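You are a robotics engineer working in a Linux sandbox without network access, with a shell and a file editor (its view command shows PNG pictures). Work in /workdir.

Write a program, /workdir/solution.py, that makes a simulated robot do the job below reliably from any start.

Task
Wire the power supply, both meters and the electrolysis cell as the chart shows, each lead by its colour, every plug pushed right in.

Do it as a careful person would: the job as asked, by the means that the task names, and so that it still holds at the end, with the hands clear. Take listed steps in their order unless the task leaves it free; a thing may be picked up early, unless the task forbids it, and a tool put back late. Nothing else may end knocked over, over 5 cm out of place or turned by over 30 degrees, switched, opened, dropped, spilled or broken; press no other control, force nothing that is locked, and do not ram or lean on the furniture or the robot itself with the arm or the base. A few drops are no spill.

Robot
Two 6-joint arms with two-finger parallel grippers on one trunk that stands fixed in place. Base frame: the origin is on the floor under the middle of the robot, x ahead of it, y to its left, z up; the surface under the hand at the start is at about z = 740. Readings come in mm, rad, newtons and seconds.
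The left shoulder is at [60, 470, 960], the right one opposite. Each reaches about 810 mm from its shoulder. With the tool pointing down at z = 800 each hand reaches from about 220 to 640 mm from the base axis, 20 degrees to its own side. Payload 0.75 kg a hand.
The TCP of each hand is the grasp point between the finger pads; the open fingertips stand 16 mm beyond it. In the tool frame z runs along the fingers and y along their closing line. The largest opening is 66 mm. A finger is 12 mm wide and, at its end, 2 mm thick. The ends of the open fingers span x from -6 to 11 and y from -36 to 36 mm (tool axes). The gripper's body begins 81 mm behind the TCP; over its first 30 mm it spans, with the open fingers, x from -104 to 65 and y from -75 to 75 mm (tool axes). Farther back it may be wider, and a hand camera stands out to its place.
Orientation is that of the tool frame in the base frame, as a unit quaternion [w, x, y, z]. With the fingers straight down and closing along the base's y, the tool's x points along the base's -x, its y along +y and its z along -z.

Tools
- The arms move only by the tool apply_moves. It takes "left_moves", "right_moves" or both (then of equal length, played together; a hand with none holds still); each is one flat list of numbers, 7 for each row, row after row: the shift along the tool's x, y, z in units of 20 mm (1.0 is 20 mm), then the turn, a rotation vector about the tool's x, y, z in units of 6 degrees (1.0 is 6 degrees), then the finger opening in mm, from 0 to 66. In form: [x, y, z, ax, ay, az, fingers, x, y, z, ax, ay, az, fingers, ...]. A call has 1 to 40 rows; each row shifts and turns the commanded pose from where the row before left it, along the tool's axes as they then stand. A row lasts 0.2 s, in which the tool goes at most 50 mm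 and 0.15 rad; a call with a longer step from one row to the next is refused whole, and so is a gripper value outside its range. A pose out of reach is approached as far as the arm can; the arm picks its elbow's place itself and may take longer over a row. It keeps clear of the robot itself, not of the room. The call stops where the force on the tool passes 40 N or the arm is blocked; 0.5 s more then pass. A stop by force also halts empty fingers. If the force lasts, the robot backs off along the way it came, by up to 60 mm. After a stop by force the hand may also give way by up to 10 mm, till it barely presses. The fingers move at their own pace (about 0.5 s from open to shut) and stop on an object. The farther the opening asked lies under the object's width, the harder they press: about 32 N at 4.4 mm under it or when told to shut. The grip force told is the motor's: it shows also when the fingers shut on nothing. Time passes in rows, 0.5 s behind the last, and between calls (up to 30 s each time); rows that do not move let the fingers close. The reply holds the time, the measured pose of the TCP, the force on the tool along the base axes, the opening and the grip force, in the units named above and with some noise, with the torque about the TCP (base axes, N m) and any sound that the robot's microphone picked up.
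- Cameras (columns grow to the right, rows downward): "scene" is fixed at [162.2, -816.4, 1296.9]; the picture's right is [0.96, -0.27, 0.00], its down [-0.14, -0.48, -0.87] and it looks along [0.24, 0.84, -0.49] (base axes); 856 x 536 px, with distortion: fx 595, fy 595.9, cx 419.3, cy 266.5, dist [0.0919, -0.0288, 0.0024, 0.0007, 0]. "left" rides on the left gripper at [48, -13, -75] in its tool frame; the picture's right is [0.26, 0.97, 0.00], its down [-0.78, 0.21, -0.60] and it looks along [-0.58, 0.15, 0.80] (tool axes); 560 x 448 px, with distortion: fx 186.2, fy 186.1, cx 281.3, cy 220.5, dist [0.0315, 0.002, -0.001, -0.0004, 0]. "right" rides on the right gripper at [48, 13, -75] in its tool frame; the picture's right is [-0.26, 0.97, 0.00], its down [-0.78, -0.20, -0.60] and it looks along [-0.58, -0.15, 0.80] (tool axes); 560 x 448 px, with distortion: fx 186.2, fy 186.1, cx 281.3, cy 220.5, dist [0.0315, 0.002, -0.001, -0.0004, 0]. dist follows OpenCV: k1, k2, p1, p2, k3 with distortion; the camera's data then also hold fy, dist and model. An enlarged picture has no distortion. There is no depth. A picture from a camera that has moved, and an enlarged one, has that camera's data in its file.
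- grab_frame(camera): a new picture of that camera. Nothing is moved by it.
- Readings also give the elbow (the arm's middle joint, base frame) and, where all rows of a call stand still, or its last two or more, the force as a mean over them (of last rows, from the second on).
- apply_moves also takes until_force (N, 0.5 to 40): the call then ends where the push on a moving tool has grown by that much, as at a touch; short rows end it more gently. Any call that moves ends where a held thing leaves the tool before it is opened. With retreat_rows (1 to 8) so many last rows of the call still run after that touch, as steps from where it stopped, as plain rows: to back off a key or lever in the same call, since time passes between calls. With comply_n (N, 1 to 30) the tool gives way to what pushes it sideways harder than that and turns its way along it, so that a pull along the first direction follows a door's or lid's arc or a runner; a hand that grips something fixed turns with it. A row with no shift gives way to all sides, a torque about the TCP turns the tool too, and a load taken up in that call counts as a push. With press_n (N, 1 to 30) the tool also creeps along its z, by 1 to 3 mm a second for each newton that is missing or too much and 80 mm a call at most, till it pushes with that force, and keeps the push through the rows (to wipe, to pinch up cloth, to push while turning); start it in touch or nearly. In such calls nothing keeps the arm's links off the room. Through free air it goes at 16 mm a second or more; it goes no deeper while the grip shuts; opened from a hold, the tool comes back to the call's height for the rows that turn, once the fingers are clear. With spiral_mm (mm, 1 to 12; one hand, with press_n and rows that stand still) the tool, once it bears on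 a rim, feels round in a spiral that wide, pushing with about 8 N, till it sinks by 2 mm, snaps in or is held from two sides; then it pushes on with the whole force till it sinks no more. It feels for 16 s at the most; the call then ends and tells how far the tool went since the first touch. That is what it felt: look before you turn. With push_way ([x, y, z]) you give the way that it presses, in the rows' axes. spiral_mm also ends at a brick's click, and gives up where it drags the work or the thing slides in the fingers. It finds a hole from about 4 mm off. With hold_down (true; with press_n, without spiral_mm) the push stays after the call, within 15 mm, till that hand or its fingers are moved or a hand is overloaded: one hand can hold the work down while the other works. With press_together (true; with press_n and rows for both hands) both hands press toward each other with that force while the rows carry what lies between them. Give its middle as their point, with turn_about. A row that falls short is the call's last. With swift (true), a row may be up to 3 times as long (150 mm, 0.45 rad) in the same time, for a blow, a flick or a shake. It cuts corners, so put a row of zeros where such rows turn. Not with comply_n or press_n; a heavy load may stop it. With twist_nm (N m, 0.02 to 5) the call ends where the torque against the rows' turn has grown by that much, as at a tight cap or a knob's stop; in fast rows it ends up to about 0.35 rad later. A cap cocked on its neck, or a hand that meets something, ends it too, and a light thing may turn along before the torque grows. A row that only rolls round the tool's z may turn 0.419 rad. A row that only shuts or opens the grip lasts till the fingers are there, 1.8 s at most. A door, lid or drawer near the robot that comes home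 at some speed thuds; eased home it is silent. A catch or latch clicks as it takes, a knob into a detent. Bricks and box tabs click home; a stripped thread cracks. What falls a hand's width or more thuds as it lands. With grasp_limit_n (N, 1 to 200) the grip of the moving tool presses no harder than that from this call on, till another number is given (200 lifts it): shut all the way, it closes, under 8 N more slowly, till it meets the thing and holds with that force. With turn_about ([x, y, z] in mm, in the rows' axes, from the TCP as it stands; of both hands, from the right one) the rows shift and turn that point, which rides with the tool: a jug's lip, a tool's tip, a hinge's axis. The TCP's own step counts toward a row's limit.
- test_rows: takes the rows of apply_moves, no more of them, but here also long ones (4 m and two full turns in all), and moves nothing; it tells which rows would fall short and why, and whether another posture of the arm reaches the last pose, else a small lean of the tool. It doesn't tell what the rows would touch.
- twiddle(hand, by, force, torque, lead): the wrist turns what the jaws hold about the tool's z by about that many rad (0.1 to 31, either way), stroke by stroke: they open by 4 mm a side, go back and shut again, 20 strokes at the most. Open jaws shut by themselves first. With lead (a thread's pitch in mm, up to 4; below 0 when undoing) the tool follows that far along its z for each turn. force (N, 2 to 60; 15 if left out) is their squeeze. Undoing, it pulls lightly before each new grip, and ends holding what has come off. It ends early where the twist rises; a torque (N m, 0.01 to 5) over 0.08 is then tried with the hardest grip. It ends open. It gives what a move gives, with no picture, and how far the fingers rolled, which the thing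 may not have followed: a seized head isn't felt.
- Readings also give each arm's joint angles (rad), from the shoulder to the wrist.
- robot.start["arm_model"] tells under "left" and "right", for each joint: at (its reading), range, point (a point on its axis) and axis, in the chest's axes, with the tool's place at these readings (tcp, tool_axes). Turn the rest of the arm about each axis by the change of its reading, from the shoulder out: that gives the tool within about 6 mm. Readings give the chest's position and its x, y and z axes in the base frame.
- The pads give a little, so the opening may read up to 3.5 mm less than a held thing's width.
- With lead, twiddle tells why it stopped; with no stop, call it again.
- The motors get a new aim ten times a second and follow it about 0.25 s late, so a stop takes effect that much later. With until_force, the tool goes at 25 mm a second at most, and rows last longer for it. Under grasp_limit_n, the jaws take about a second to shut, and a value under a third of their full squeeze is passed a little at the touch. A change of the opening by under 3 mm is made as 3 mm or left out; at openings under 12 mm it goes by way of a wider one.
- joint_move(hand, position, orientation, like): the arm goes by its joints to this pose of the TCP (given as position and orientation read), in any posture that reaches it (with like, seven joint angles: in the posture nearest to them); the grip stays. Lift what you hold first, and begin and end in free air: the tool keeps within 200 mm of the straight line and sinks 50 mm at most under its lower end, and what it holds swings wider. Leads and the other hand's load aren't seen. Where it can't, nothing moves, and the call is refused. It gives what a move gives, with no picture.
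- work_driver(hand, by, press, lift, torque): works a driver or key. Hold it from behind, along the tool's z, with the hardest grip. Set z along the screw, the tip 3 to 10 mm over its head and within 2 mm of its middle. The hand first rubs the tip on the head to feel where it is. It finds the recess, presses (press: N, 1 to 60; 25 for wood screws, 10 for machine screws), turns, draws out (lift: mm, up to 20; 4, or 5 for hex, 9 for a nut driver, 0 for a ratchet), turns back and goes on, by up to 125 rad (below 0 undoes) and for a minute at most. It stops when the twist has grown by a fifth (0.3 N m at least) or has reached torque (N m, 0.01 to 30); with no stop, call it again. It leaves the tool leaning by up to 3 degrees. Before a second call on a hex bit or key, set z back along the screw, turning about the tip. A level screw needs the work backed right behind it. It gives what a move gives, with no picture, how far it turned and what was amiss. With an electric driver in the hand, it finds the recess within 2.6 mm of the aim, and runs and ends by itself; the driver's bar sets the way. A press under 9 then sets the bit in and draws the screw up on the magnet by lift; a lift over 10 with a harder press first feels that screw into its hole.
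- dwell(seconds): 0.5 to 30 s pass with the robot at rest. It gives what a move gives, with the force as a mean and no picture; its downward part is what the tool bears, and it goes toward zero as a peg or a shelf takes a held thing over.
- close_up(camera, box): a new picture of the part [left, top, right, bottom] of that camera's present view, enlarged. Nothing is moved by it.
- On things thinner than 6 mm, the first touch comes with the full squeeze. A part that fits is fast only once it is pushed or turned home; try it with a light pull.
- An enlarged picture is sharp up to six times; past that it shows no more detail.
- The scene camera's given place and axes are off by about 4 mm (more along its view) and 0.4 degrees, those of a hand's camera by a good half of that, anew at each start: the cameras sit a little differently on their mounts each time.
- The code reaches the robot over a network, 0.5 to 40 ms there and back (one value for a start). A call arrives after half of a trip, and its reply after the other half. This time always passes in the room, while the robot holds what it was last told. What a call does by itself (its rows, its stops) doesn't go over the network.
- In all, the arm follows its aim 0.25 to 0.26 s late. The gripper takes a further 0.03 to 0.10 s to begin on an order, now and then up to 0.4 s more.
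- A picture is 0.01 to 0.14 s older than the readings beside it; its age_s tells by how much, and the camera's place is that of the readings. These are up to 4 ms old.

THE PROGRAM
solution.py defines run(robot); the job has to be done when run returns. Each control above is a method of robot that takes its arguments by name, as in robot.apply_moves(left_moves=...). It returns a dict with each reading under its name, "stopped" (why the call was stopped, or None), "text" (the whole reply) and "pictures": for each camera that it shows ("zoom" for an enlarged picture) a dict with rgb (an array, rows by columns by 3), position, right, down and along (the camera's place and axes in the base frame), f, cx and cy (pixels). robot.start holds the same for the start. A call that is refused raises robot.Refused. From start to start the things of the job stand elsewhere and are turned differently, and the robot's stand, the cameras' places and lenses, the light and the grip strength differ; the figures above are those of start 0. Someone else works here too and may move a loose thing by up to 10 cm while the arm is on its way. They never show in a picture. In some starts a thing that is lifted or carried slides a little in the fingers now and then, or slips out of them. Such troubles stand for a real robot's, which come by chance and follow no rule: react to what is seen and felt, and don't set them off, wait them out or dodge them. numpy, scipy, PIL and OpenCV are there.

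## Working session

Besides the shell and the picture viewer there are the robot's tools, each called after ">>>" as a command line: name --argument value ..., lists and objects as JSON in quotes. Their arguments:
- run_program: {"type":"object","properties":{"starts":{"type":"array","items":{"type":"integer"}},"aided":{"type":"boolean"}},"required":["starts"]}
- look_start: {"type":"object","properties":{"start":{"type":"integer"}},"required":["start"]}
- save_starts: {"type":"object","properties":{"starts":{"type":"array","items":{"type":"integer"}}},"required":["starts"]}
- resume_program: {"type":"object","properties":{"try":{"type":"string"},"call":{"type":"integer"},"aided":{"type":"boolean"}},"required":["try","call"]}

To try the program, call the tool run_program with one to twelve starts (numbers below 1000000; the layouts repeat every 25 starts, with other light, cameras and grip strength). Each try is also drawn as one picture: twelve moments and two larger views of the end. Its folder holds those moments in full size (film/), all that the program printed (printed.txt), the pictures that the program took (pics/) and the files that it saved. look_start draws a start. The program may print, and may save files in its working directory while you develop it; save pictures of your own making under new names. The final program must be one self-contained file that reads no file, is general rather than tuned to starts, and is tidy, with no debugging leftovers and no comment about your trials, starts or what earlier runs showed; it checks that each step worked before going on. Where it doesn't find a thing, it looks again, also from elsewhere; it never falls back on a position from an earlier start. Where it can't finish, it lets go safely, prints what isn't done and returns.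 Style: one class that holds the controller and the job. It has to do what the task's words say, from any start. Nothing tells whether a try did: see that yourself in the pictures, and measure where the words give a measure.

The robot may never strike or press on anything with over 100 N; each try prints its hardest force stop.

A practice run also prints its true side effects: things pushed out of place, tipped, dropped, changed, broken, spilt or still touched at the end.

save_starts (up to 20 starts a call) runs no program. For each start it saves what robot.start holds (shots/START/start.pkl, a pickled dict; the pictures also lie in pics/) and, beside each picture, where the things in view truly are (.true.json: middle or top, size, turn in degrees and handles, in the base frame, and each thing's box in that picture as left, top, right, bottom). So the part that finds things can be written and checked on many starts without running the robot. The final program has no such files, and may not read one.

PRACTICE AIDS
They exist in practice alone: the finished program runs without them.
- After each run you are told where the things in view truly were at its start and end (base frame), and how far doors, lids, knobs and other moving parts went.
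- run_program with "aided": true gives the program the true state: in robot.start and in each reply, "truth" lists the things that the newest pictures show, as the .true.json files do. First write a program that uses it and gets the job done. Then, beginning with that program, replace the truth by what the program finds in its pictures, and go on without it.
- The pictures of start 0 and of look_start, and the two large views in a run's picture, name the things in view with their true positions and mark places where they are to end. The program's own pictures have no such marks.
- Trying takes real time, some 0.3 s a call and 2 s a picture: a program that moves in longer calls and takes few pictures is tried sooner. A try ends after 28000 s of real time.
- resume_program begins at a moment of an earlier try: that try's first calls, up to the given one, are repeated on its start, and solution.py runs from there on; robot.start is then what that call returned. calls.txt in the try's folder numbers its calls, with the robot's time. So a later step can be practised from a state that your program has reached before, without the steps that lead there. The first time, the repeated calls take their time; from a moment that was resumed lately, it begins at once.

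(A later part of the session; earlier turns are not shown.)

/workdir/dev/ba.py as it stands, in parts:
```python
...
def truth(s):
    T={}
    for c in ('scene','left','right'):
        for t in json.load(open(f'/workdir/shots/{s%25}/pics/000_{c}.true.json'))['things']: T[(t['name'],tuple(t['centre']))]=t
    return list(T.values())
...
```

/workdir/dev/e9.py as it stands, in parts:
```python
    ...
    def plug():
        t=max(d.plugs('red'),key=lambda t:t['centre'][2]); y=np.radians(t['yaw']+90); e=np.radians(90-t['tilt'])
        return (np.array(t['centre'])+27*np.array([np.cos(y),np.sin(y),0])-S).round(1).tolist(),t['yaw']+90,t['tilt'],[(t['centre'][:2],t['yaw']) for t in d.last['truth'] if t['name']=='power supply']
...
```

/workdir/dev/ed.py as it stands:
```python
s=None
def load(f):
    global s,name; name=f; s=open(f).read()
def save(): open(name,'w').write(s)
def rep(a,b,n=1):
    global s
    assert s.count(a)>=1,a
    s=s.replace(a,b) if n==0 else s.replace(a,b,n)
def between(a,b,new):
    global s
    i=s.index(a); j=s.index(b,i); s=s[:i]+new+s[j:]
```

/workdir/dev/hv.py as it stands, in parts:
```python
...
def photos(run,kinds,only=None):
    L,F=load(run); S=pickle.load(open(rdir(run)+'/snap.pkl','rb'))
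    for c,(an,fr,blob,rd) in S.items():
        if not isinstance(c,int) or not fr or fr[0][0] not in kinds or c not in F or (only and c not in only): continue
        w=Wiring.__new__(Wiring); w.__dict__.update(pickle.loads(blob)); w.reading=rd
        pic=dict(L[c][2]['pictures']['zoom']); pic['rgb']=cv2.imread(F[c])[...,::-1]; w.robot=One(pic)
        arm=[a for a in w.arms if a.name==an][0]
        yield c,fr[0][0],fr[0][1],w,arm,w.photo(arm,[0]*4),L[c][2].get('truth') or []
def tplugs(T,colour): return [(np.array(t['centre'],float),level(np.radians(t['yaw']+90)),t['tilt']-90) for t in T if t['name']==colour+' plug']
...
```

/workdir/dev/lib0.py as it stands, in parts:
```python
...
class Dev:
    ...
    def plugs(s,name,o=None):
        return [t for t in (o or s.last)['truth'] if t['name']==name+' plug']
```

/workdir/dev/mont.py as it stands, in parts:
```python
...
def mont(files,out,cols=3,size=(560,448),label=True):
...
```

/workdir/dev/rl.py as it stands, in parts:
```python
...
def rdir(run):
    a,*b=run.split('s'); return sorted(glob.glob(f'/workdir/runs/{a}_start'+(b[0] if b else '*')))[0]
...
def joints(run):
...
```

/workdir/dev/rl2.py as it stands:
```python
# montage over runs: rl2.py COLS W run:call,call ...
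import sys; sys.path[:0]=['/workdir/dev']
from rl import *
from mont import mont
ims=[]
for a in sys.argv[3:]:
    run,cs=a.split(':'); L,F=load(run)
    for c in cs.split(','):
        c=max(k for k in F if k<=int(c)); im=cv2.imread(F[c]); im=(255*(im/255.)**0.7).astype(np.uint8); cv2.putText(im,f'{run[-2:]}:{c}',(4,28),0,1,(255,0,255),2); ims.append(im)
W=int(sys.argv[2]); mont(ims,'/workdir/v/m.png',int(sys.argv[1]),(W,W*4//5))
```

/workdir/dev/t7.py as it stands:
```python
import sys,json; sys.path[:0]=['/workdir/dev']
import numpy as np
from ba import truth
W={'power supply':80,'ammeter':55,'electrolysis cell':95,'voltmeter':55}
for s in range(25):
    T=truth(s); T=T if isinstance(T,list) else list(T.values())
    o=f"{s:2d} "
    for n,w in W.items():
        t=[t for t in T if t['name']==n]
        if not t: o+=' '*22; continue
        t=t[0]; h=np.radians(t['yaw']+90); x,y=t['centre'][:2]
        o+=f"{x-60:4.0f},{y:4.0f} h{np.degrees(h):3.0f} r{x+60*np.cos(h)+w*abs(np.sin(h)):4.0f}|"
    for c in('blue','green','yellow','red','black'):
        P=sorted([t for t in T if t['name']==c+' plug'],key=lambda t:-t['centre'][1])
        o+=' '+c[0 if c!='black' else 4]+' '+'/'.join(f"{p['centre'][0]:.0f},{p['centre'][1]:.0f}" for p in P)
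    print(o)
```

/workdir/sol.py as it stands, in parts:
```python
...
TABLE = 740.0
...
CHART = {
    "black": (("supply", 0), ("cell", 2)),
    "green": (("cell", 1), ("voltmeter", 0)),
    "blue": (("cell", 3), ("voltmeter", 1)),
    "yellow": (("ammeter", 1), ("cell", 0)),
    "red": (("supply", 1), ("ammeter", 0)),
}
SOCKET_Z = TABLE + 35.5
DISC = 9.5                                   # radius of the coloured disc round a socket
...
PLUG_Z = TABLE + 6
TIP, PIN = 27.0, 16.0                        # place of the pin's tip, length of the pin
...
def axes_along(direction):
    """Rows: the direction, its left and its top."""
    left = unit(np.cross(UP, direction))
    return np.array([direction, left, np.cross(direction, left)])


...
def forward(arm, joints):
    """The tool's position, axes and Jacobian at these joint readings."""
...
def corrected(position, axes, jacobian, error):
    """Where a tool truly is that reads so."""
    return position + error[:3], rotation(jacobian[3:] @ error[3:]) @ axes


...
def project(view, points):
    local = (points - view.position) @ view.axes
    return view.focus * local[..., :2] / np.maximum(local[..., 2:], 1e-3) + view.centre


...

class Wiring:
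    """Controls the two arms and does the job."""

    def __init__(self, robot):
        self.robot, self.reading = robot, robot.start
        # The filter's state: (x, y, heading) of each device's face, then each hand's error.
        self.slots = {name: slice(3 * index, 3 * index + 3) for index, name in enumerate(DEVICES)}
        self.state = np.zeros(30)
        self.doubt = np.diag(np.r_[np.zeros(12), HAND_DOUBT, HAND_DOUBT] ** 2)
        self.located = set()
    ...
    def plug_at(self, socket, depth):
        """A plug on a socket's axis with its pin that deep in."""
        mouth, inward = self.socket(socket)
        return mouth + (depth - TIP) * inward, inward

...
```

```bash
cd /workdir && python3 dev/t7.py; ls shots/11 shots/11/pics; cat dev/mont.py
```

```text
 0                        532,  77 h -4 r 656|                                             b 487,-295/459,-391 g 458,-44/442,-153 y 429,93/432,-7 r 449,325/460,226 k 460,176/458,-214
 1                        535,  87 h  0 r 655|                                             b 466,-302/480,-401 g 424,-37/414,-147 y 394,119/370,26 r 478,355/455,258 k 383,174/447,-225
 2                        484, 187 h  0 r 604|                                             b 415,-191/418,-290 g 423,61/426,-49 y 350,198/390,106 r 389,429/382,329 k 365,263/407,-125
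 3                        483, 125 h -2 r 605|                                             b 421,-247/419,-347 g 427,34/435,-76 y 345,153/333,54 r 393,359/395,259 k 363,224/411,-163
 4                                              525,-104 h -7 r 656|                       b 442,-238/437,-338 g 434,-46/439,-156 y 399,97/451,12 r 444,324/403,233 k 447,185/441,-205
 5                                              475, -47 h -3 r 600|                       b 384,-219/375,-318 g 407,-12/363,-113 y 419,152/410,53 r 396,367/336,287 k 391,216/439,-171
 6                        482, 129 h -2 r 604|                                             b 339,-142/341,-243 g 410,45/413,-65 y 350,182/386,90 r 390,410/371,312 k 423,241/436,-149
 7                        520,  38 h  3 r 643|                                             b 463,-349/494,-444 g 429,-113/460,-219 y 429,43/449,-55 r 430,292/465,199 k 453,134/383,-248
 8                                              485,  -3 h  0 r 605|                       b 396,-180/392,-280 g 413,54/352,-37 y 314,194/367,110 r 391,395/347,305 k 406,266/399,-124
 9                                                                    519,-285 h  4 r 643| b 418,-267/371,-340 g 445,-40/457,-150 y 457,119/444,19 r 365,332/394,236 k 439,188/441,-192
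10                        520,  78 h -1 r 641|                                             b 460,-269/435,-366 g 464,-16/429,-120 y 443,136/456,39 r 465,370/461,270 k 450,183/387,-201
11                                                                    571,-227 h  4 r 695| b 411,-145/432,-245 g 480,12/475,-94 y 437,162/497,84 r 423,380/475,295 k 514,213/486,-176
12                        520,  94 h  0 r 640|                                             b 466,-197/465,-297 g 415,-47/435,-156 y 404,108/461,26 r 470,327/422,239 k 466,159/377,-220
13                                              532,  -9 h -1 r 654|                       b 404,-181/443,-274 g 460,34/437,-73 y 393,179/402,99 r 401,407/399,307 k 435,260/454,-129
14                                                                    527,-283 h -9 r 655| b 460,-273/466,-373 g 450,-73/452,-183 y 442,88/468,-8 r 436,332/456,234 k 414,177/441,-212
15  524, 407 h  3 r 648|                                                                   b 459,-152/425,-246 g 443,80/402,-22 y 390,255/379,156 r 402,457/371,362 k 441,316/444,-74
16                                                                    474,-350 h -6 r 599| b 398,-311/391,-411 g 391,-52/401,-162 y 397,90/396,-10 r 413,316/417,216 k 412,128/400,-262
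17                        514, 242 h -1 r 635|                                             b 467,-104/473,-204 g 462,206/459,96 y 448,253/390,172 r 473,515/438,421 k 468,339/464,-51
18                        523,  92 h  3 r 646|                                             b 488,-297/475,-397 g 467,-62/463,-172 y 446,138/420,42 r 353,304/402,228 k 410,170/432,-216
19                        535, 137 h  0 r 655|                                             b 433,-253/462,-349 g 472,-5/471,-115 y 413,65/390,-32 r 444,366/446,266 k 418,208/416,-177
20  531, 309 h  0 r 651|                                                                   b 350,-141/364,-237 g 454,-22/470,-131 y 477,147/439,54 r 398,266/393,163 k 461,223/447,-167
21  527, 419 h  1 r 648|                                                                   b 407,-105/365,-196 g 481,198/483,88 y 346,202/380,112 r 443,493/460,395 k 442,335/431,-55
22                                                                    467,-226 h  5 r 592| b 376,-233/416,-324 g 401,20/380,-88 y 423,165/426,65 r 381,385/413,290 k 401,226/383,-164
23                                                                    480,-296 h  4 r 604| b 399,-256/389,-355 g 419,-58/419,-168 y 409,87/424,-12 r 331,211/331,109 k 408,192/399,-198
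24                        477,  26 h -1 r 598|                                             b 394,-292/376,-390 g 401,-94/406,-204 y 417,76/422,-24 r 399,306/409,207 k 366,139/406,-249
shots/11:
pics
start.pkl

shots/11/pics:
000_left.json
000_left.png
000_left.true.json
000_right.json
000_right.png
000_right.true.json
000_scene.json
000_scene.png
000_scene.true.json
import sys,cv2,numpy as np
def mont(files,out,cols=3,size=(560,448),label=True):
    ims=[]
    for f in files:
        im=cv2.imread(f) if isinstance(f,str) else f
        sc=min(size[0]/im.shape[1],size[1]/im.shape[0])
        r=cv2.resize(im,None,fx=sc,fy=sc,interpolation=cv2.INTER_AREA if sc<1 else cv2.INTER_CUBIC)[:size[1],:size[0]]
        im=np.zeros((size[1],size[0],3),np.uint8); im[:r.shape[0],:r.shape[1]]=r
        if label and isinstance(f,str): cv2.putText(im,f.split('/')[-1][:-4],(4,14),0,0.5,(255,0,255),1)
        ims.append(im)
    while len(ims)%cols: ims.append(np.zeros_like(ims[0]))
    cv2.imwrite(out,np.vstack([np.hstack(ims[i:i+cols]) for i in range(0,len(ims),cols)]))
if __name__=='__main__':
    import os
    if os.path.exists("/workdir/v/m.png"): os.remove("/workdir/v/m.png")
    w=int(sys.argv[2]); mont(sys.argv[3:],'/workdir/v/m.png',int(sys.argv[1]),(w,w*4//5))
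```

View /workdir/runs/019_start21/film.png

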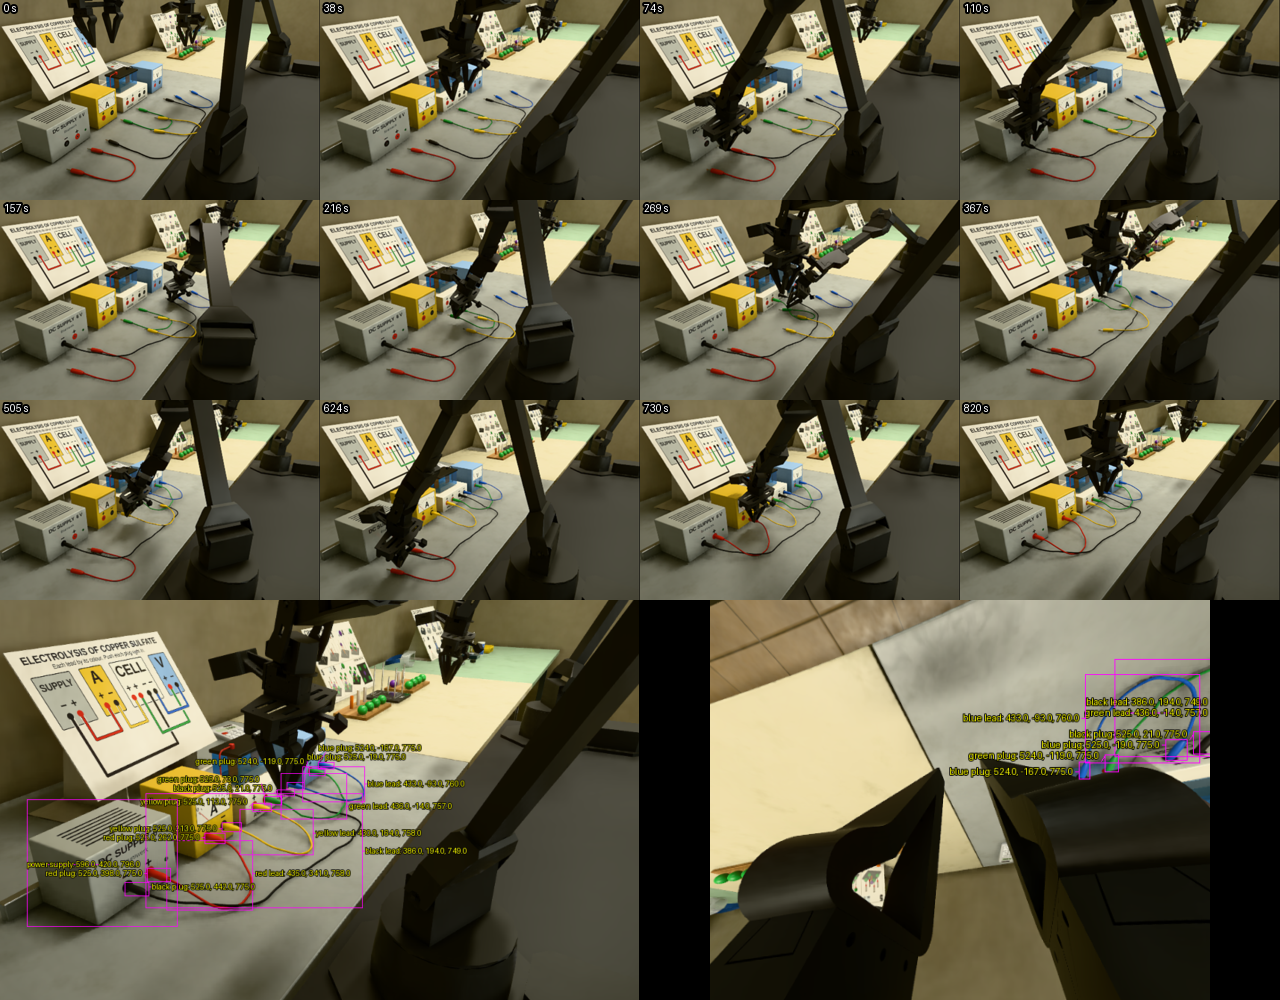

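```bash
cd /workdir && grep -vE "play|set_grip" runs/019_start11/log.txt | awk -F'[][ ]' '$2>180 && $2<362' | cut -c1-170 | grep -vE "sight_sockets"; python3 dev/rl2.py 4 400 019s11:192,212,216,240,280,286,290,294,310,322,326,330
```

```text
[181 216s] push ('cell', 2) calls 9 snapped True
[186 221s] sight_plugged black ('cell', 2) depth 16.4 true [573.0, -80.0, 775.0] h0 p0
[197 240s] search green [483.5   8.6 745.9] h-3.0 p-0.2 true [483.0, 12.0, 746.0] h-4 p0 | [497.  -94.4 746.1] h-2.8 p0.2 true [491.0, -88.0, 746.0] h-4 p0
[209] TROUBLE something is in the fingers' way at the green plug
[212 263s] search green [484.2   8.1 745.9] h-2.8 p-0.2 true [483.0, 12.0, 746.0] h-4 p0 | [494.5 -90.8 746. ] h-2.1 p-0.0 true [491.0, -88.0, 746.0] h-4 p0
[232 290s] sight_held [452.9   9.5 766.1] h-3.5 p0.0 true [450.0, 15.0, 768.0] h-3 p0 change [ 0.7 -0.   1.8] [ 0.2 -0.6  0.4] pad [ 2.8 -0.3 13.4]
[232 290s] take left green tilt 30 width 10.5 grip 28.5
[237 296s] sight_held [545.6 -34.9 775.3] h1.3 p0.2 true [541.0, -29.0, 776.0] h2 p-1 change [-0.3 -0.4  0.4] [ 0.1 -0.5  0.2] pad [ 3.4 -0.3 14.2]
[252 305s] enter green ('cell', 1) roll 30 tip [ 4.9 -1.  -0.9]
[259 316s] push ('cell', 1) calls 7 snapped True
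[264 321s] sight_plugged green ('cell', 1) depth 15.7 true [575.0, -27.0, 775.0] h0 p0
[306 397s] search green [497.7 -92.8 746. ] h5.2 p0.2 true [493.0, -87.0, 746.0] h3 p0
[326 421s] sight_held [474.8 -95.2 776.7] h4.9 p1.2 true [464.0, -87.0, 777.0] h4 p1 change [1.4 0.7 0.8] [-0.5 -0.2 -1.1] pad [ 4.4 -2.5 15.7]
[326 421s] take right green tilt 25 width 10.5 grip 29.3
[331 428s] sight_held [ 530.  -200.7  776.6] h5.5 p1.6 true [522.0, -194.0, 778.0] h5 p1 change [-0.2 -0.5 -0.2] [ 0.4 -0.6  0.8] pad [ 4.5 -2.3 16.4]
[347 438s] enter green ('voltmeter', 0) roll 0 tip [ 2.8 13.9 -1.5]
[356 452s] push ('voltmeter', 0) calls 9 snapped False
[361 456s] sight_plugged green ('voltmeter', 0) depth None true [555.0, -199.0, 746.0] h-6 p0
[361] TROUBLE the green plug is out of its socket
```

View /workdir/v/m.png

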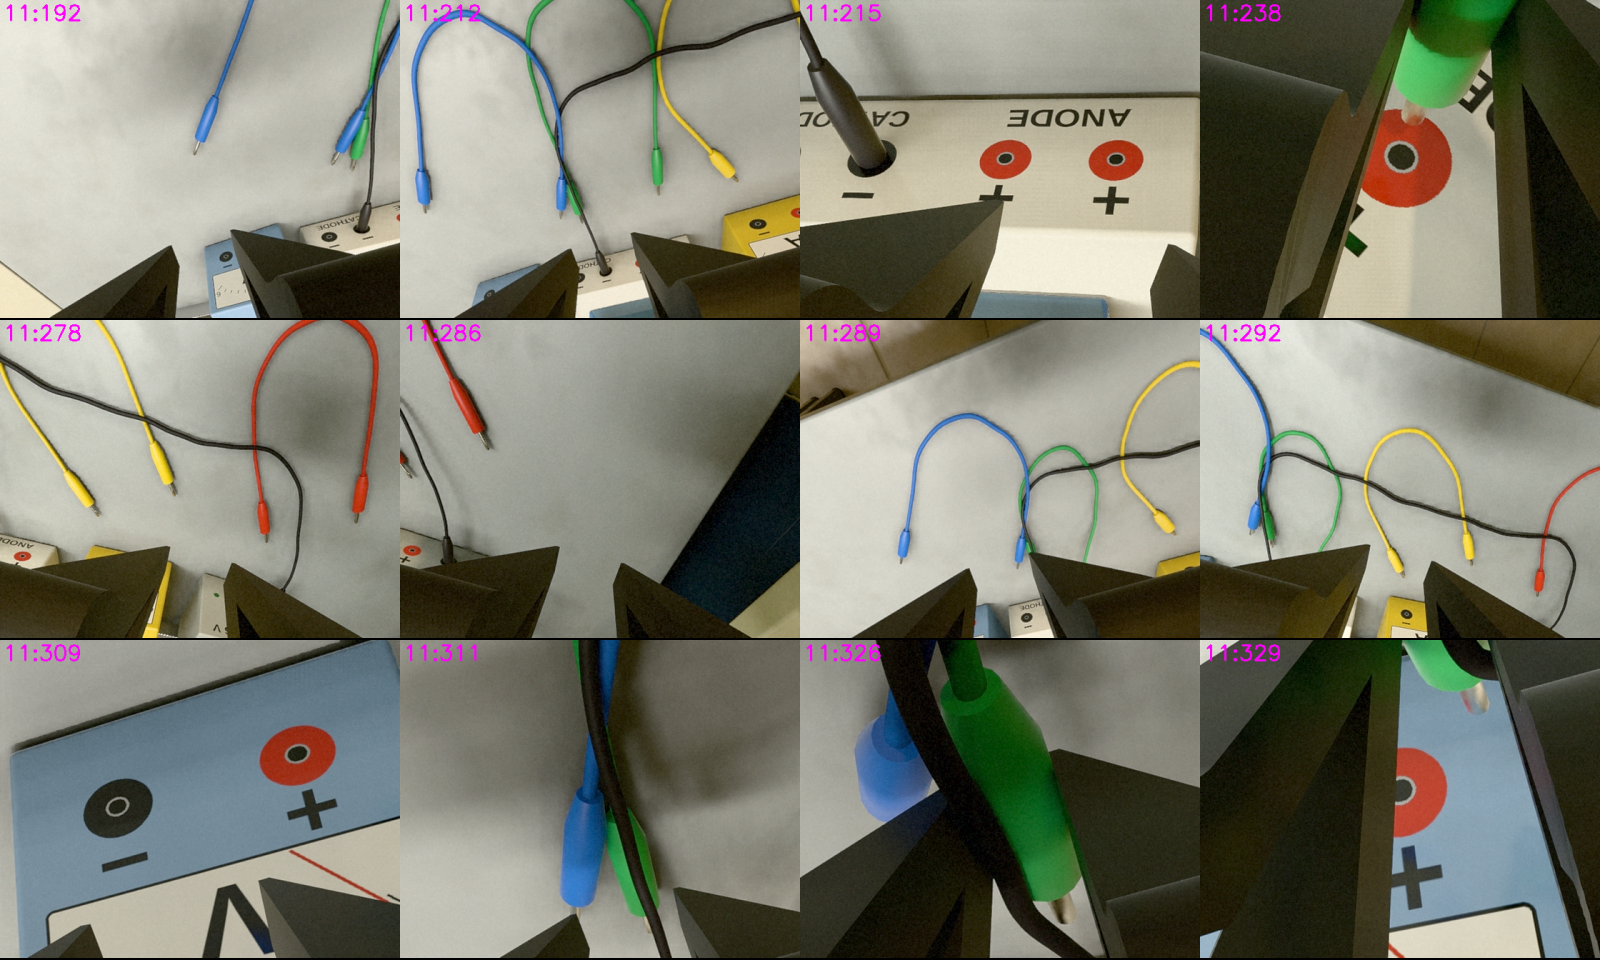

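```bash
cd /workdir && python3 - <<'E'
import sys,json; sys.path[:0]=['/workdir/dev']
import numpy as np
from ba import truth
T=truth(11); T=T if isinstance(T,list) else list(T.values())
for t in T:
    if 'lead' in t['name']: print(t)
for s in range(25):
    T=truth(s); T=T if isinstance(T,list) else list(T.values())
    print(s,' '.join(f"{t['name'][:5]} {t['size'][:2]}" for t in sorted(T,key=lambda t:t['name']) if 'lead' in t['name']))
E
```

```text
{'name': 'red lead', 'centre': [367.0, 287.0, 743.0], 'corners': [[454.0, 282.0, 746.0], [401.0, 367.0, 746.0], [316.0, 297.0, 742.0], [352.0, 237.0, 742.0]], 'top_z': 746.0, 'box': [521, 8, 590, 133]}
{'name': 'yellow lead', 'centre': [387.0, 69.0, 743.0], 'corners': [[476.0, 71.0, 746.0], [416.0, 148.0, 746.0], [333.0, 65.0, 742.0], [365.0, 23.0, 742.0]], 'top_z': 746.0, 'box': [364, 85, 449, 164]}
{'name': 'black lead', 'centre': [353.0, 27.0, 742.0], 'corners': [[489.0, 214.0, 746.0], [333.0, 205.0, 742.0], [311.0, -152.0, 742.0], [461.0, -175.0, 746.0]], 'top_z': 746.0, 'box': [247, 41, 522, 200]}
{'name': 'green lead', 'centre': [377.0, -37.0, 743.0], 'corners': [[455.0, 12.0, 746.0], [334.0, -4.0, 742.0], [327.0, -69.0, 742.0], [451.0, -92.0, 746.0]], 'top_z': 746.0, 'box': [299, 98, 365, 185]}
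{'name': 'blue lead', 'centre': [327.0, -210.0, 744.0], 'corners': [[407.0, -249.0, 746.0], [386.0, -148.0, 746.0], [285.0, -179.0, 745.0], [292.0, -249.0, 742.0]], 'top_z': 746.0, 'box': [188, 95, 270, 185]}Traceback (most recent call last):
  File "<stdin>", line 9, in <module>
  File "<stdin>", line 9, in <genexpr>
KeyError: 'size'
```

```bash
cd /workdir && cat dev/hv.py; python3 - <<'E'
import sys,pickle; sys.path[:0]=['/workdir/dev']
for r in ('018_start0','018_start14','019_start21','019_start19','019_start17'):
    sn=pickle.load(open(f'/workdir/runs/{r}/snap.pkl','rb'))
    print(r,[k for k,v in sn.items() if isinstance(k,int) and v[1] and v[1][0][0]=='overview'])
E
```

```text
# replay of logged photos: for call,kind,args,w,arm,view,truth in photos(run,kinds)
import sys; sys.path[:0]=['/workdir/dev']
from rl import *
class One:
    def __init__(s,pic): s.pic=pic
    def close_up(s,**k): return {'pictures':{'zoom':s.pic}}
def photos(run,kinds,only=None):
    L,F=load(run); S=pickle.load(open(rdir(run)+'/snap.pkl','rb'))
    for c,(an,fr,blob,rd) in S.items():
        if not isinstance(c,int) or not fr or fr[0][0] not in kinds or c not in F or (only and c not in only): continue
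        w=Wiring.__new__(Wiring); w.__dict__.update(pickle.loads(blob)); w.reading=rd
        pic=dict(L[c][2]['pictures']['zoom']); pic['rgb']=cv2.imread(F[c])[...,::-1]; w.robot=One(pic)
        arm=[a for a in w.arms if a.name==an][0]
        yield c,fr[0][0],fr[0][1],w,arm,w.photo(arm,[0]*4),L[c][2].get('truth') or []
def tplugs(T,colour): return [(np.array(t['centre'],float),level(np.radians(t['yaw']+90)),t['tilt']-90) for t in T if t['name']==colour+' plug']
def runs(*pre): return [os.path.basename(d).replace('_start','s') for p in pre for d in sorted(glob.glob(f'/workdir/runs/{p}_*'))]
018_start0 [29, 32, 108, 114, 163, 165, 167, 170, 173, 176, 180, 182, 184, 186, 188, 193, 244, 295, 297, 348, 400, 450, 500, 572]
018_start14 [29, 32, 107, 122, 171, 220, 269, 323, 325, 380, 467, 543, 596, 677, 680, 682, 685, 687, 689, 692, 695, 698, 700, 703, 705, 707, 710, 713, 716, 722, 724, 726, 728, 731, 733, 735, 737, 740, 742, 744, 747, 749, 751, 753, 755, 758, 760, 763, 765, 767, 770, 773, 776, 778, 781, 783, 785, 788, 791, 794]
019_start21 [29, 31, 107, 161, 213, 234, 251, 305, 358, 412, 467, 540, 616]
019_start19 [29, 32, 109, 182, 198, 248, 319, 321, 394, 466, 521, 536, 553, 573, 595]
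019_start17 [29, 31, 109, 124, 179, 231, 284, 335, 343, 345, 348, 351, 354, 357, 360, 362, 365, 368, 371, 374, 377, 380, 382, 387, 389, 392, 395, 398, 401, 404, 406, 409, 412, 415, 418, 421, 424, 426, 434, 436, 439, 442, 445, 448, 451, 453, 456, 459, 462, 465, 468, 471, 473, 481, 483, 486, 489, 492, 495, 498, 500, 503, 506, 509, 512, 515, 518, 520, 572, 641]
```

```bash
cd /workdir && python3 dev/rl2.py 4 400 019s21:29,31,107,161,213,305,358,412,467,540,616 019s19:521
```

```text
(no output)
```

View /workdir/v/m.png

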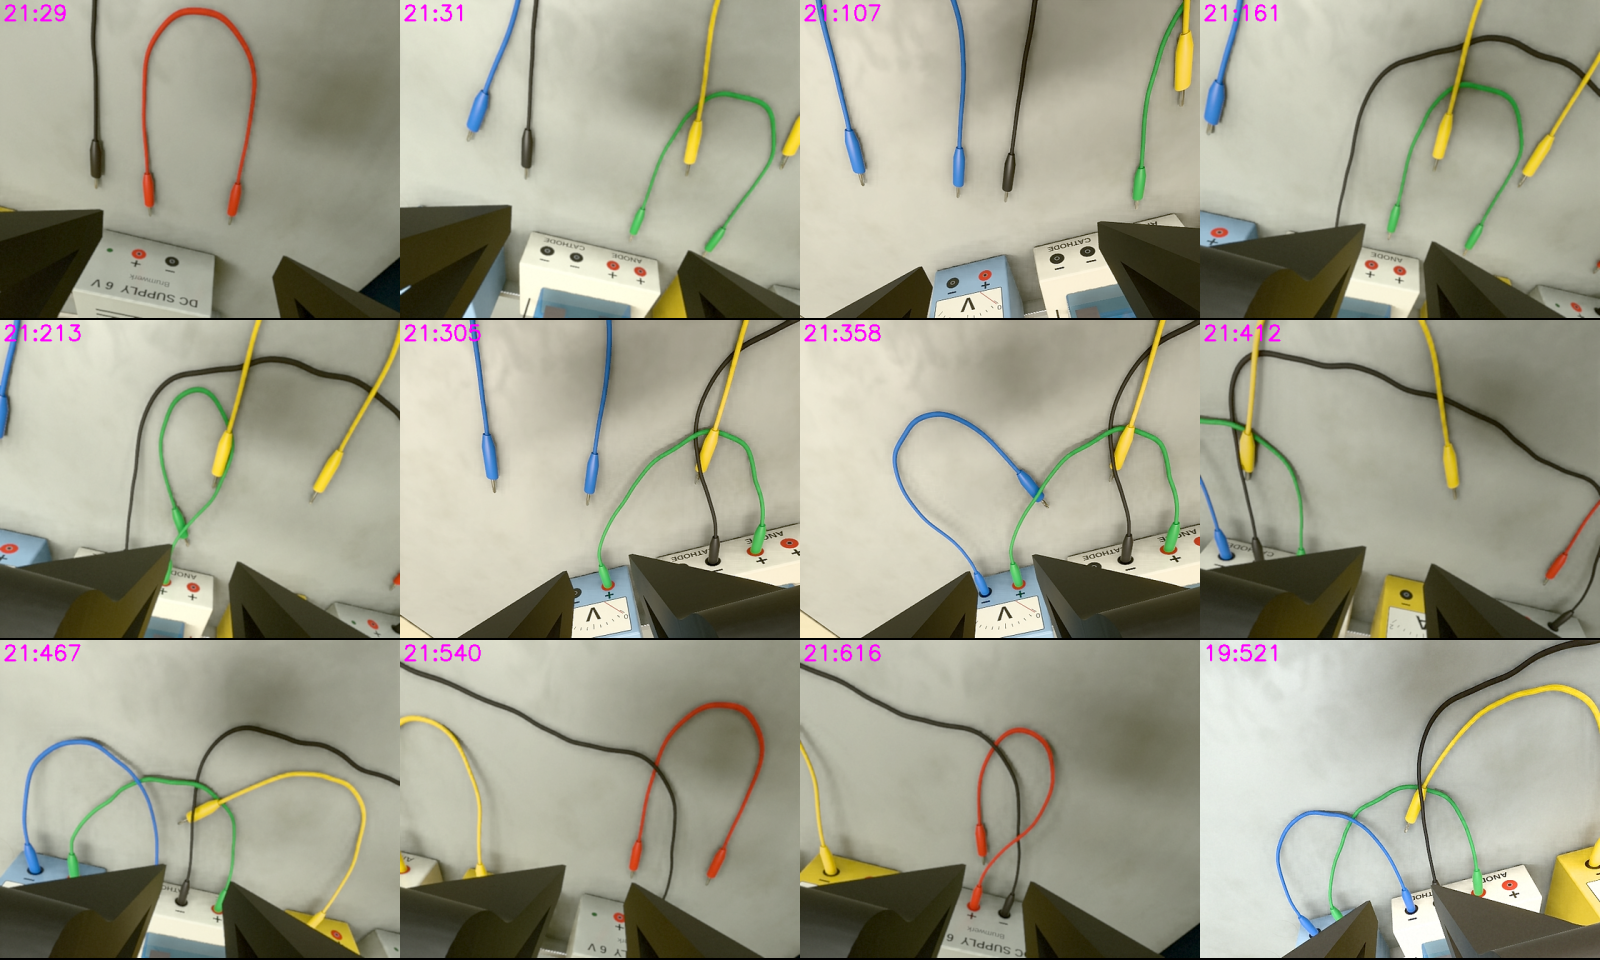

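```bash
cd /workdir && cat > dev/t13.py <<'E'
# descent traces in take
import sys; sys.path[:0]=['/workdir/dev']
from hv import *
for run in sys.argv[1:]:
    J=joints(run); L,F=load(run); S=pickle.load(open(rdir(run)+'/snap.pkl','rb'))
    for c,(an,fr,blob,rd) in S.items():
        if not isinstance(c,int) or not fr or fr[0][0]!='take': continue
        w=Wiring.__new__(Wiring); w.__dict__.update(pickle.loads(blob)); arm=[a for a in w.arms if a.name==an][0]
        o=[]
        for i in range(c+1,c+30):
            if i not in J: break
            p,R=corrected(*forward(arm,J[i].q),w.state[arm.slot]); z=(p+R@arm.pad)[2]-PLUG_Z
            cz=J[i].path[-1][0][2]-forward(arm,J[i].q)[0][2]
            o.append(f"{z:.0f}({cz:.0f})")
            if L[i][1][an+'_moves'][-1]==0: break
        if len(o)>3: print(run[-2:],c,an[0],' '.join(o))
E
python3 dev/t13.py 019s11 019s19 019s21 | cut -c1-230
```

```text
Traceback (most recent call last):
  File "/workdir/dev/t13.py", line 15, in <module>
    if L[i][1][an+'_moves'][-1]==0: break
       ~~~~~~~^^^^^^^^^^^^^
KeyError: 'left_moves'
```

```bash
cd /workdir && sed -i 's/if i not in J: break/if i not in J or J[i].arm.name!=an: break/' dev/t13.py && python3 dev/t13.py 019s11 019s19 019s21 | cut -c1-230
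```

```text
11 37 l 23(-1) 23(-1) 20(-1) 19(-3) 17(-6) 22(10) 22(10) 20(1) 20(-0) 22(13) 222(0)
11 57 l 24(-1) 24(-0) 23(-4) 21(-5) 19(-6) 14(-5) 10(-2) 8(-2) 4(-1) 1(-1) 1(-4) 1(-7) 1(-2) 1(-2)
11 138 r 22(-2) 20(-0) 20(-4) 17(-5) 15(-5) 11(-5) 7(-1) 6(-4) 6(-7) 6(-2) 6(-3)
11 201 l 18(2) 18(2) 13(9) 14(1) 11(18) 13(17) 15(6) 15(16) 222(3)
11 217 l 19(0) 20(0) 16(0) 14(-4) 13(3) 7(-3) 4(0) 2(-0) 0(-2) 0(-5) 0(-1) 0(-1)
11 311 r 20(-8) 20(-8) 19(-12) 16(-12) 13(-12) 10(-12) 6(-11) 2(-8) 1(-10) 1(-13) 1(-9) 1(-9)
11 367 r 32(-18) 31(-18) 29(-5) 29(-8) 28(-17) 28(-17) 28(-20) 27(-16) 202(2)
11 381 r 26(-15) 26(-15) 26(-22) 26(-25) 26(-17) 26(-18) 25(-5) 25(-8) 23(-15) 199(4)
11 396 r 23(-12) 24(-12) 24(-19) 24(-21) 23(-13) 23(-12) 23(-19) 22(-22) 22(-12)
19 37 l 23(-3) 23(-3) 21(-6) 18(-5) 15(-6) 12(-6) 9(-6) 6(-6) 2(-5) 0(-4) -0(-7) -0(-4) 0(-4)
19 113 r 23(-4) 22(-3) 20(-4) 17(-4) 14(-5) 11(-5) 8(-5) 4(-4) 0(-1) -2(-2) -2(-7) -2(-4) -2(-4)
19 186 r 17(-3) 17(-3) 15(-8) 14(2) 17(15) 19(13) 18(-1) 14(9) 15(-3) 20(4) 210(4)
19 202 r 18(-3) 18(-4) 14(-6) 12(-8) 9(-4) 6(-8) 3(-7) -0(-4) -1(-6) -1(-13) -1(-8) -1(-8)
19 252 r 18(-4) 18(-4) 16(-8) 13(-8) 12(-10) 9(-10) 5(-9) 3(-10) -0(-10) -1(-9) -1(-12) -1(-8) -1(-8)
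19 325 r 18(-5) 18(-5) 16(-8) 13(-8) 10(-9) 7(-8) 4(-8) 1(-8) -3(-5) -3(-8) -3(-10) -3(-6) -3(-6)
19 398 r 18(-5) 17(-5) 15(-8) 13(-9) 10(-9) 6(-8) 3(-6) 1(-7) -1(-8) -1(-11) -1(-7) -1(-7)
19 470 l 18(-3) 18(-3) 17(-7) 13(-7) 11(-7) 8(-7) 4(-6) 1(-4) 1(-6) 1(-12) 1(-7) 1(-7)
19 526 l 20(-3) 19(-3) 20(-6) 16(13) 16(13) 16(1) 16(18) 221(0)
19 541 l 18(-3) 18(-2) 16(-3) 15(-8) 13(3) 15(15) 16(14) 17(0) 16(13) 221(0)
19 558 l 18(-2) 17(-2) 16(-4) 11(-5) 10(-8) 8(-8) 5(-8) 4(-10) 16(18) 16(18) 16(2) 16(18) 221(1)
19 578 l 19(-3) 18(-2) 16(-3) 13(-6) 11(-8) 8(-7) 6(-8) 5(-7) 15(20) 17(18) 14(5) 8(5) 14(-0) 16(19) 221(1)
19 600 l 17(-2) 17(-2) 17(-7) 16(15) 16(15) 16(2) 10(2) 12(-1) 15(19)
21 35 l 20(-1) 21(-2) 19(-4) 16(-5) 13(-4) 8(-1) 6(-2) 4(-3) 1(-2) -2(-5) -3(-7) -3(-9) -3(-6) -3(-6)
21 112 l 18(3) 18(3) 15(-0) 12(-1) 10(2) 8(2) 5(2) 0(3) 0(-0) 0(-6) 0(-2) 0(-2)
21 165 l 19(-0) 19(0) 17(-4) 14(-3) 10(-3) 9(-2) 7(-5) 3(-5) -0(-4) -1(-6) -1(-9) -1(-5) -1(-5)
21 218 r 21(-2) 22(-2) 20(-3) 18(-6) 16(5) 16(-8) 20(15) 22(14) 20(1) 18(1) 16(-1) 16(-4) 25(14) 222(2)
21 239 r 24(-2) 25(-2) 23(5) 22(2) 21(15) 21(15) 17(5) 17(2) 19(20) 224(-0)
21 256 r 25(-2) 25(-2) 24(-6) 21(-7) 19(-8) 13(-3) 11(-3) 8(-3) 8(-8) 5(-9) 2(-8) -1(-6) -3(-7) -3(-10) -3(-6) -1(-8)
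21 309 r 19(-5) 19(-4) 18(-7) 15(-7) 12(-7) 9(-7) 6(-7) 2(-6) -2(-4) -3(-7) -2(-10) -2(-5) -3(-5)
21 362 r 19(-3) 19(-3) 19(-9) 15(-8) 11(-7) 9(-8) 6(-8) 3(-8) -0(-5) -2(-6) -4(-8) -5(-10) -5(-7) -5(-7)
21 416 l 16(0) 16(0) 15(-3) 12(-3) 9(-3) 5(0) 3(-0) 1(-2) -1(-2) -4(-3) -4(-6) -4(-2) -4(-2)
21 471 l 19(0) 20(0) 16(-2) 14(-3) 11(-3) 8(-3) 4(-2) 3(-1) 1(-5) 1(-8) 1(-3) 1(-3)
21 544 l 17(-0) 18(-1) 15(-3) 11(-3) 9(-4) 5(-2) 3(-3) -1(-1) -3(-1) -4(-4) -4(-6) -4(-2) -4(-2)
21 620 l 18(-3) 18(-3) 15(-5) 13(-6) 9(-5) 5(-2) 2(-3) 0(-4) -3(-3) -3(-6) -3(-9) -3(-4) -3(-5)
```

```bash
cd /workdir && grep -vE "play|set_grip|sight_sockets" runs/019_start17/log.txt | awk -F'[][ ]' '($2>330 && $2<530) || /STOPPED/' | cut -c1-190; python3 - <<'E'
import sys; sys.path[:0]=['/workdir/dev']
from hv import *
J=joints('019s17'); L,F=load('019s17')
for i in (383,384,430,431,432,433,477,478,479,480):
    if i in J:
        j=J[i]; print(i,j.arm.name,'q',np.round(j.q,2).tolist(),'pos',j.o[j.arm.name+'_position'],'F',j.o[j.arm.name+'_ft_force'],len(j.path),'goal',j.path[-1][0],j.path[-1][1][:,2]*10, j.o['right_elbow'])
print(L[432][2]['text'][:400])
E
```

```text
[333 371s] sight_plugged blue ('voltmeter', 1) depth 16.4 true [524.0, -169.0, 775.0] h0 p0
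[335 373s] search blue [479.3 -93.1 745.9] h-7.0 p-0.2 true [474.0, -96.0, 746.0] h-6 p0
[341] TROUBLE the blue plug isn't where it was
[382 461s] search blue [449.7 -89.3 746. ] h161.5 p0.0 true [475.0, -96.0, 746.0] h-5 p0
[382 461s] plan_relay right tilt 25 sign -1 [ 377.2 -104.3  746. ] h-110.2 p-0.0
[385] TROUBLE the blue plug isn't where it was
[426 557s] search blue [480.4 -95.1 745.9] h-5.4 p-0.2 true [475.0, -96.0, 746.0] h-5 p0
   STOPPED 432 stopped in row 28 (right hand): the force on the tool passed its limit at 5
[432] TROUBLE the right arm was stopped
[473 648s] search blue [480.3 -94.1 745.9] h-6.2 p-0.2 true [475.0, -96.0, 746.0] h-5 p0
   STOPPED 479 stopped in row 29 (right hand): the force on the tool passed its limit at 4
[479] TROUBLE the right arm was stopped
[520 738s] search blue [479.9 -94.9 745.9] h-6.4 p-0.3 true [475.0, -96.0, 746.0] h-5 p0
383 left q [0.41, -0.37, 2.23, -0.1, 1.18, 0.5] pos [300.8, 383.8, 979.3] F [-2.5, 0.3, -2.0] 6 goal [302.2 384.6 979.6] [ 1.4  0.4 -9.9] [-5.8, -497.0, 1258.1]
384 right q [0.94, 0.75, 1.39, -0.52, 0.93, 1.58] pos [435.0, -90.7, 795.2] F [-3.9, -5.0, 1.7] 14 goal [438.1 -92.  793.1] [ 4.  -1.4 -9.1] [206.1, -269.1, 1138.0]
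430 right q [0.89, 0.71, 1.45, -0.51, 0.79, 1.34] pos [453.2, -94.3, 800.2] F [0.5, 0.7, 0.8] 7 goal [451.4 -98.5 793.5] [ 4.2 -0.4 -9.1] [211.9, -282.1, 1147.8]
432 right q [0.58, 1.05, 0.73, 0.4, 1.56, -1.82] pos [473.5, -102.4, 815.9] F [3.0, 2.0, 5.8] 28 goal [ 498.3 -120.7  795.4] [-3.4  2.4 -9.1] [302.0, -310.1, 1058.1]
433 right q [0.99, 0.27, 1.55, -0.25, 1.16, 1.09] pos [349.4, -109.0, 966.5] F [0.3, -0.3, -1.8] 25 goal [ 349.1 -100.8  971. ] [ 2.7  0.1 -9.6] [135.0, -354.9, 1233.1]
477 right q [0.9, 0.72, 1.44, -0.54, 0.78, 1.36] pos [454.4, -91.3, 799.7] F [0.5, 0.5, 2.3] 7 goal [448.9 -89.5 792. ] [ 4.2 -0.5 -9.1] [211.0, -280.1, 1146.0]
479 right q [0.58, 1.04, 0.73, 0.39, 1.57, -1.89] pos [474.7, -104.1, 819.1] F [-5.5, -1.3, 0.3] 29 goal [ 496.8 -111.6  795.4] [-3.5  2.3 -9.1] [301.0, -310.1, 1058.9]
480 right q [1.02, 0.3, 1.5, -0.25, 1.2, 1.11] pos [345.3, -96.2, 968.7] F [1.3, 3.8, 0.2] 26 goal [347.3 -91.5 972. ] [ 2.7  0.1 -9.6] [137.0, -344.9, 1228.9]
clock: 573.9
left_position: [301.1, 385.6, 977.4]
left_orientation: [0.069, -0.025, 0.997, 0.017]
left_ft_force: [-1.8, 0.3, -1.0]
left_wrist_torque: [-0.07, -0.05, 0.0]
left_gripper_width: 23.8
left_finger_force: 0.0
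left_joint angles: [0.407, -0.375, 0.0, 2.236, -0.098, 1.173, 0.489]
left_elbow: [9.9, 492.1, 1260.9]
right_position: [473.5, -102.4, 815.9]
right_orientation: [-0.038, 0.901, -0.372
```

```bash
cd /workdir && cp sol.py dev/sol_019.py && cat > /tmp/e.py <<'E'
import sys; sys.path[:0]=['/workdir/dev']
import ed
ed.load('/workdir/sol.py')
ed.rep('''SOCKET_Z = TABLE + 35.5''','''CORD_LENGTHS = {"black": 640, "green": 300, "blue": 300, "yellow": 300, "red": 300}
SOCKET_Z = TABLE + 35.5''')
ed.rep('''class Wiring:
''','''def lead_between(plugs, length):
    """Points 4 mm apart on a lead as it is likely to lie between its two plugs."""
    t = np.linspace(0, 1, 41)[:, None]
    bulge = 3 * (length / 300) ** 2                      # a long cord lies in a squarer loop
    weights = np.hstack([(1 - t) ** 3, bulge * t * (1 - t) ** 2, bulge * t ** 2 * (1 - t), t ** 3])
    for reach in np.arange(10, length, 8):
        corners = [plugs[end][0] - (TIP + back) * plugs[end][1]
                   for end, back in ((0, 0), (0, reach), (1, reach), (1, 0))]
        cord = weights @ corners / weights.sum(1, keepdims=True)
        if np.linalg.norm(np.diff(cord, axis=0), axis=1).sum() > length:
            break
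    line = np.vstack([plugs[0][0] + TIP * plugs[0][1], cord, plugs[1][0] + TIP * plugs[1][1]])
    run = np.r_[0, np.cumsum(np.linalg.norm(np.diff(line, axis=0), axis=1))]
    return np.array([np.interp(np.arange(0, run[-1], 4), run, column) for column in line.T]).T


def cover(plug, points):
    """About how many mm of the lead through these points run over a plug that lies on the table."""
    along, aside, _ = ((points - plug[0]) @ axes_along(plug[1]).T).T
    return 4 * np.sum(np.exp(-(aside / 16) ** 2 - ((along + 5) / 30) ** 4))


class Wiring:
''')
ed.save()
E
python3 /tmp/e.py; cat > dev/t14.py <<'E'
# overlay of the cord model on overview photos
import sys; sys.path[:0]=['/workdir/dev']
from hv import *
from mont import mont
ims=[]
for a in sys.argv[1:]:
    run,cs=a.split(':'); cs=[int(c) for c in cs.split(',')]; L,F=load(run)
    for c,k,ar,w,arm,v,T in photos(run,('overview',),cs):
        im=np.ascontiguousarray((255*(v.rgb/255)**0.7).astype(np.uint8)[...,::-1])
        for col in CHART:
            P=[(p[0],p[1]) for p in tplugs(T,col) if p[0][2]<765]+[w.plug_at(s,PIN) for s,x in w.plugged.items() if x==col]
            if len(P)==2:
                pts=lead_between(P,CORD_LENGTHS[col]); 
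                for u in project(v,pts): cv2.circle(im,tuple(int(x) for x in u),2,(255,0,255),-1)
        cv2.putText(im,f'{run[-2:]}:{c}',(4,28),0,1,(255,0,255),2); ims.append(im)
mont(ims,'/workdir/v/m.png',4,(400,320))
E
python3 dev/t14.py 019s21:29,161,213,305,358,412,467,616 019s19:521 019s11:212,292 018s0:400
```

```text
(no output)
```

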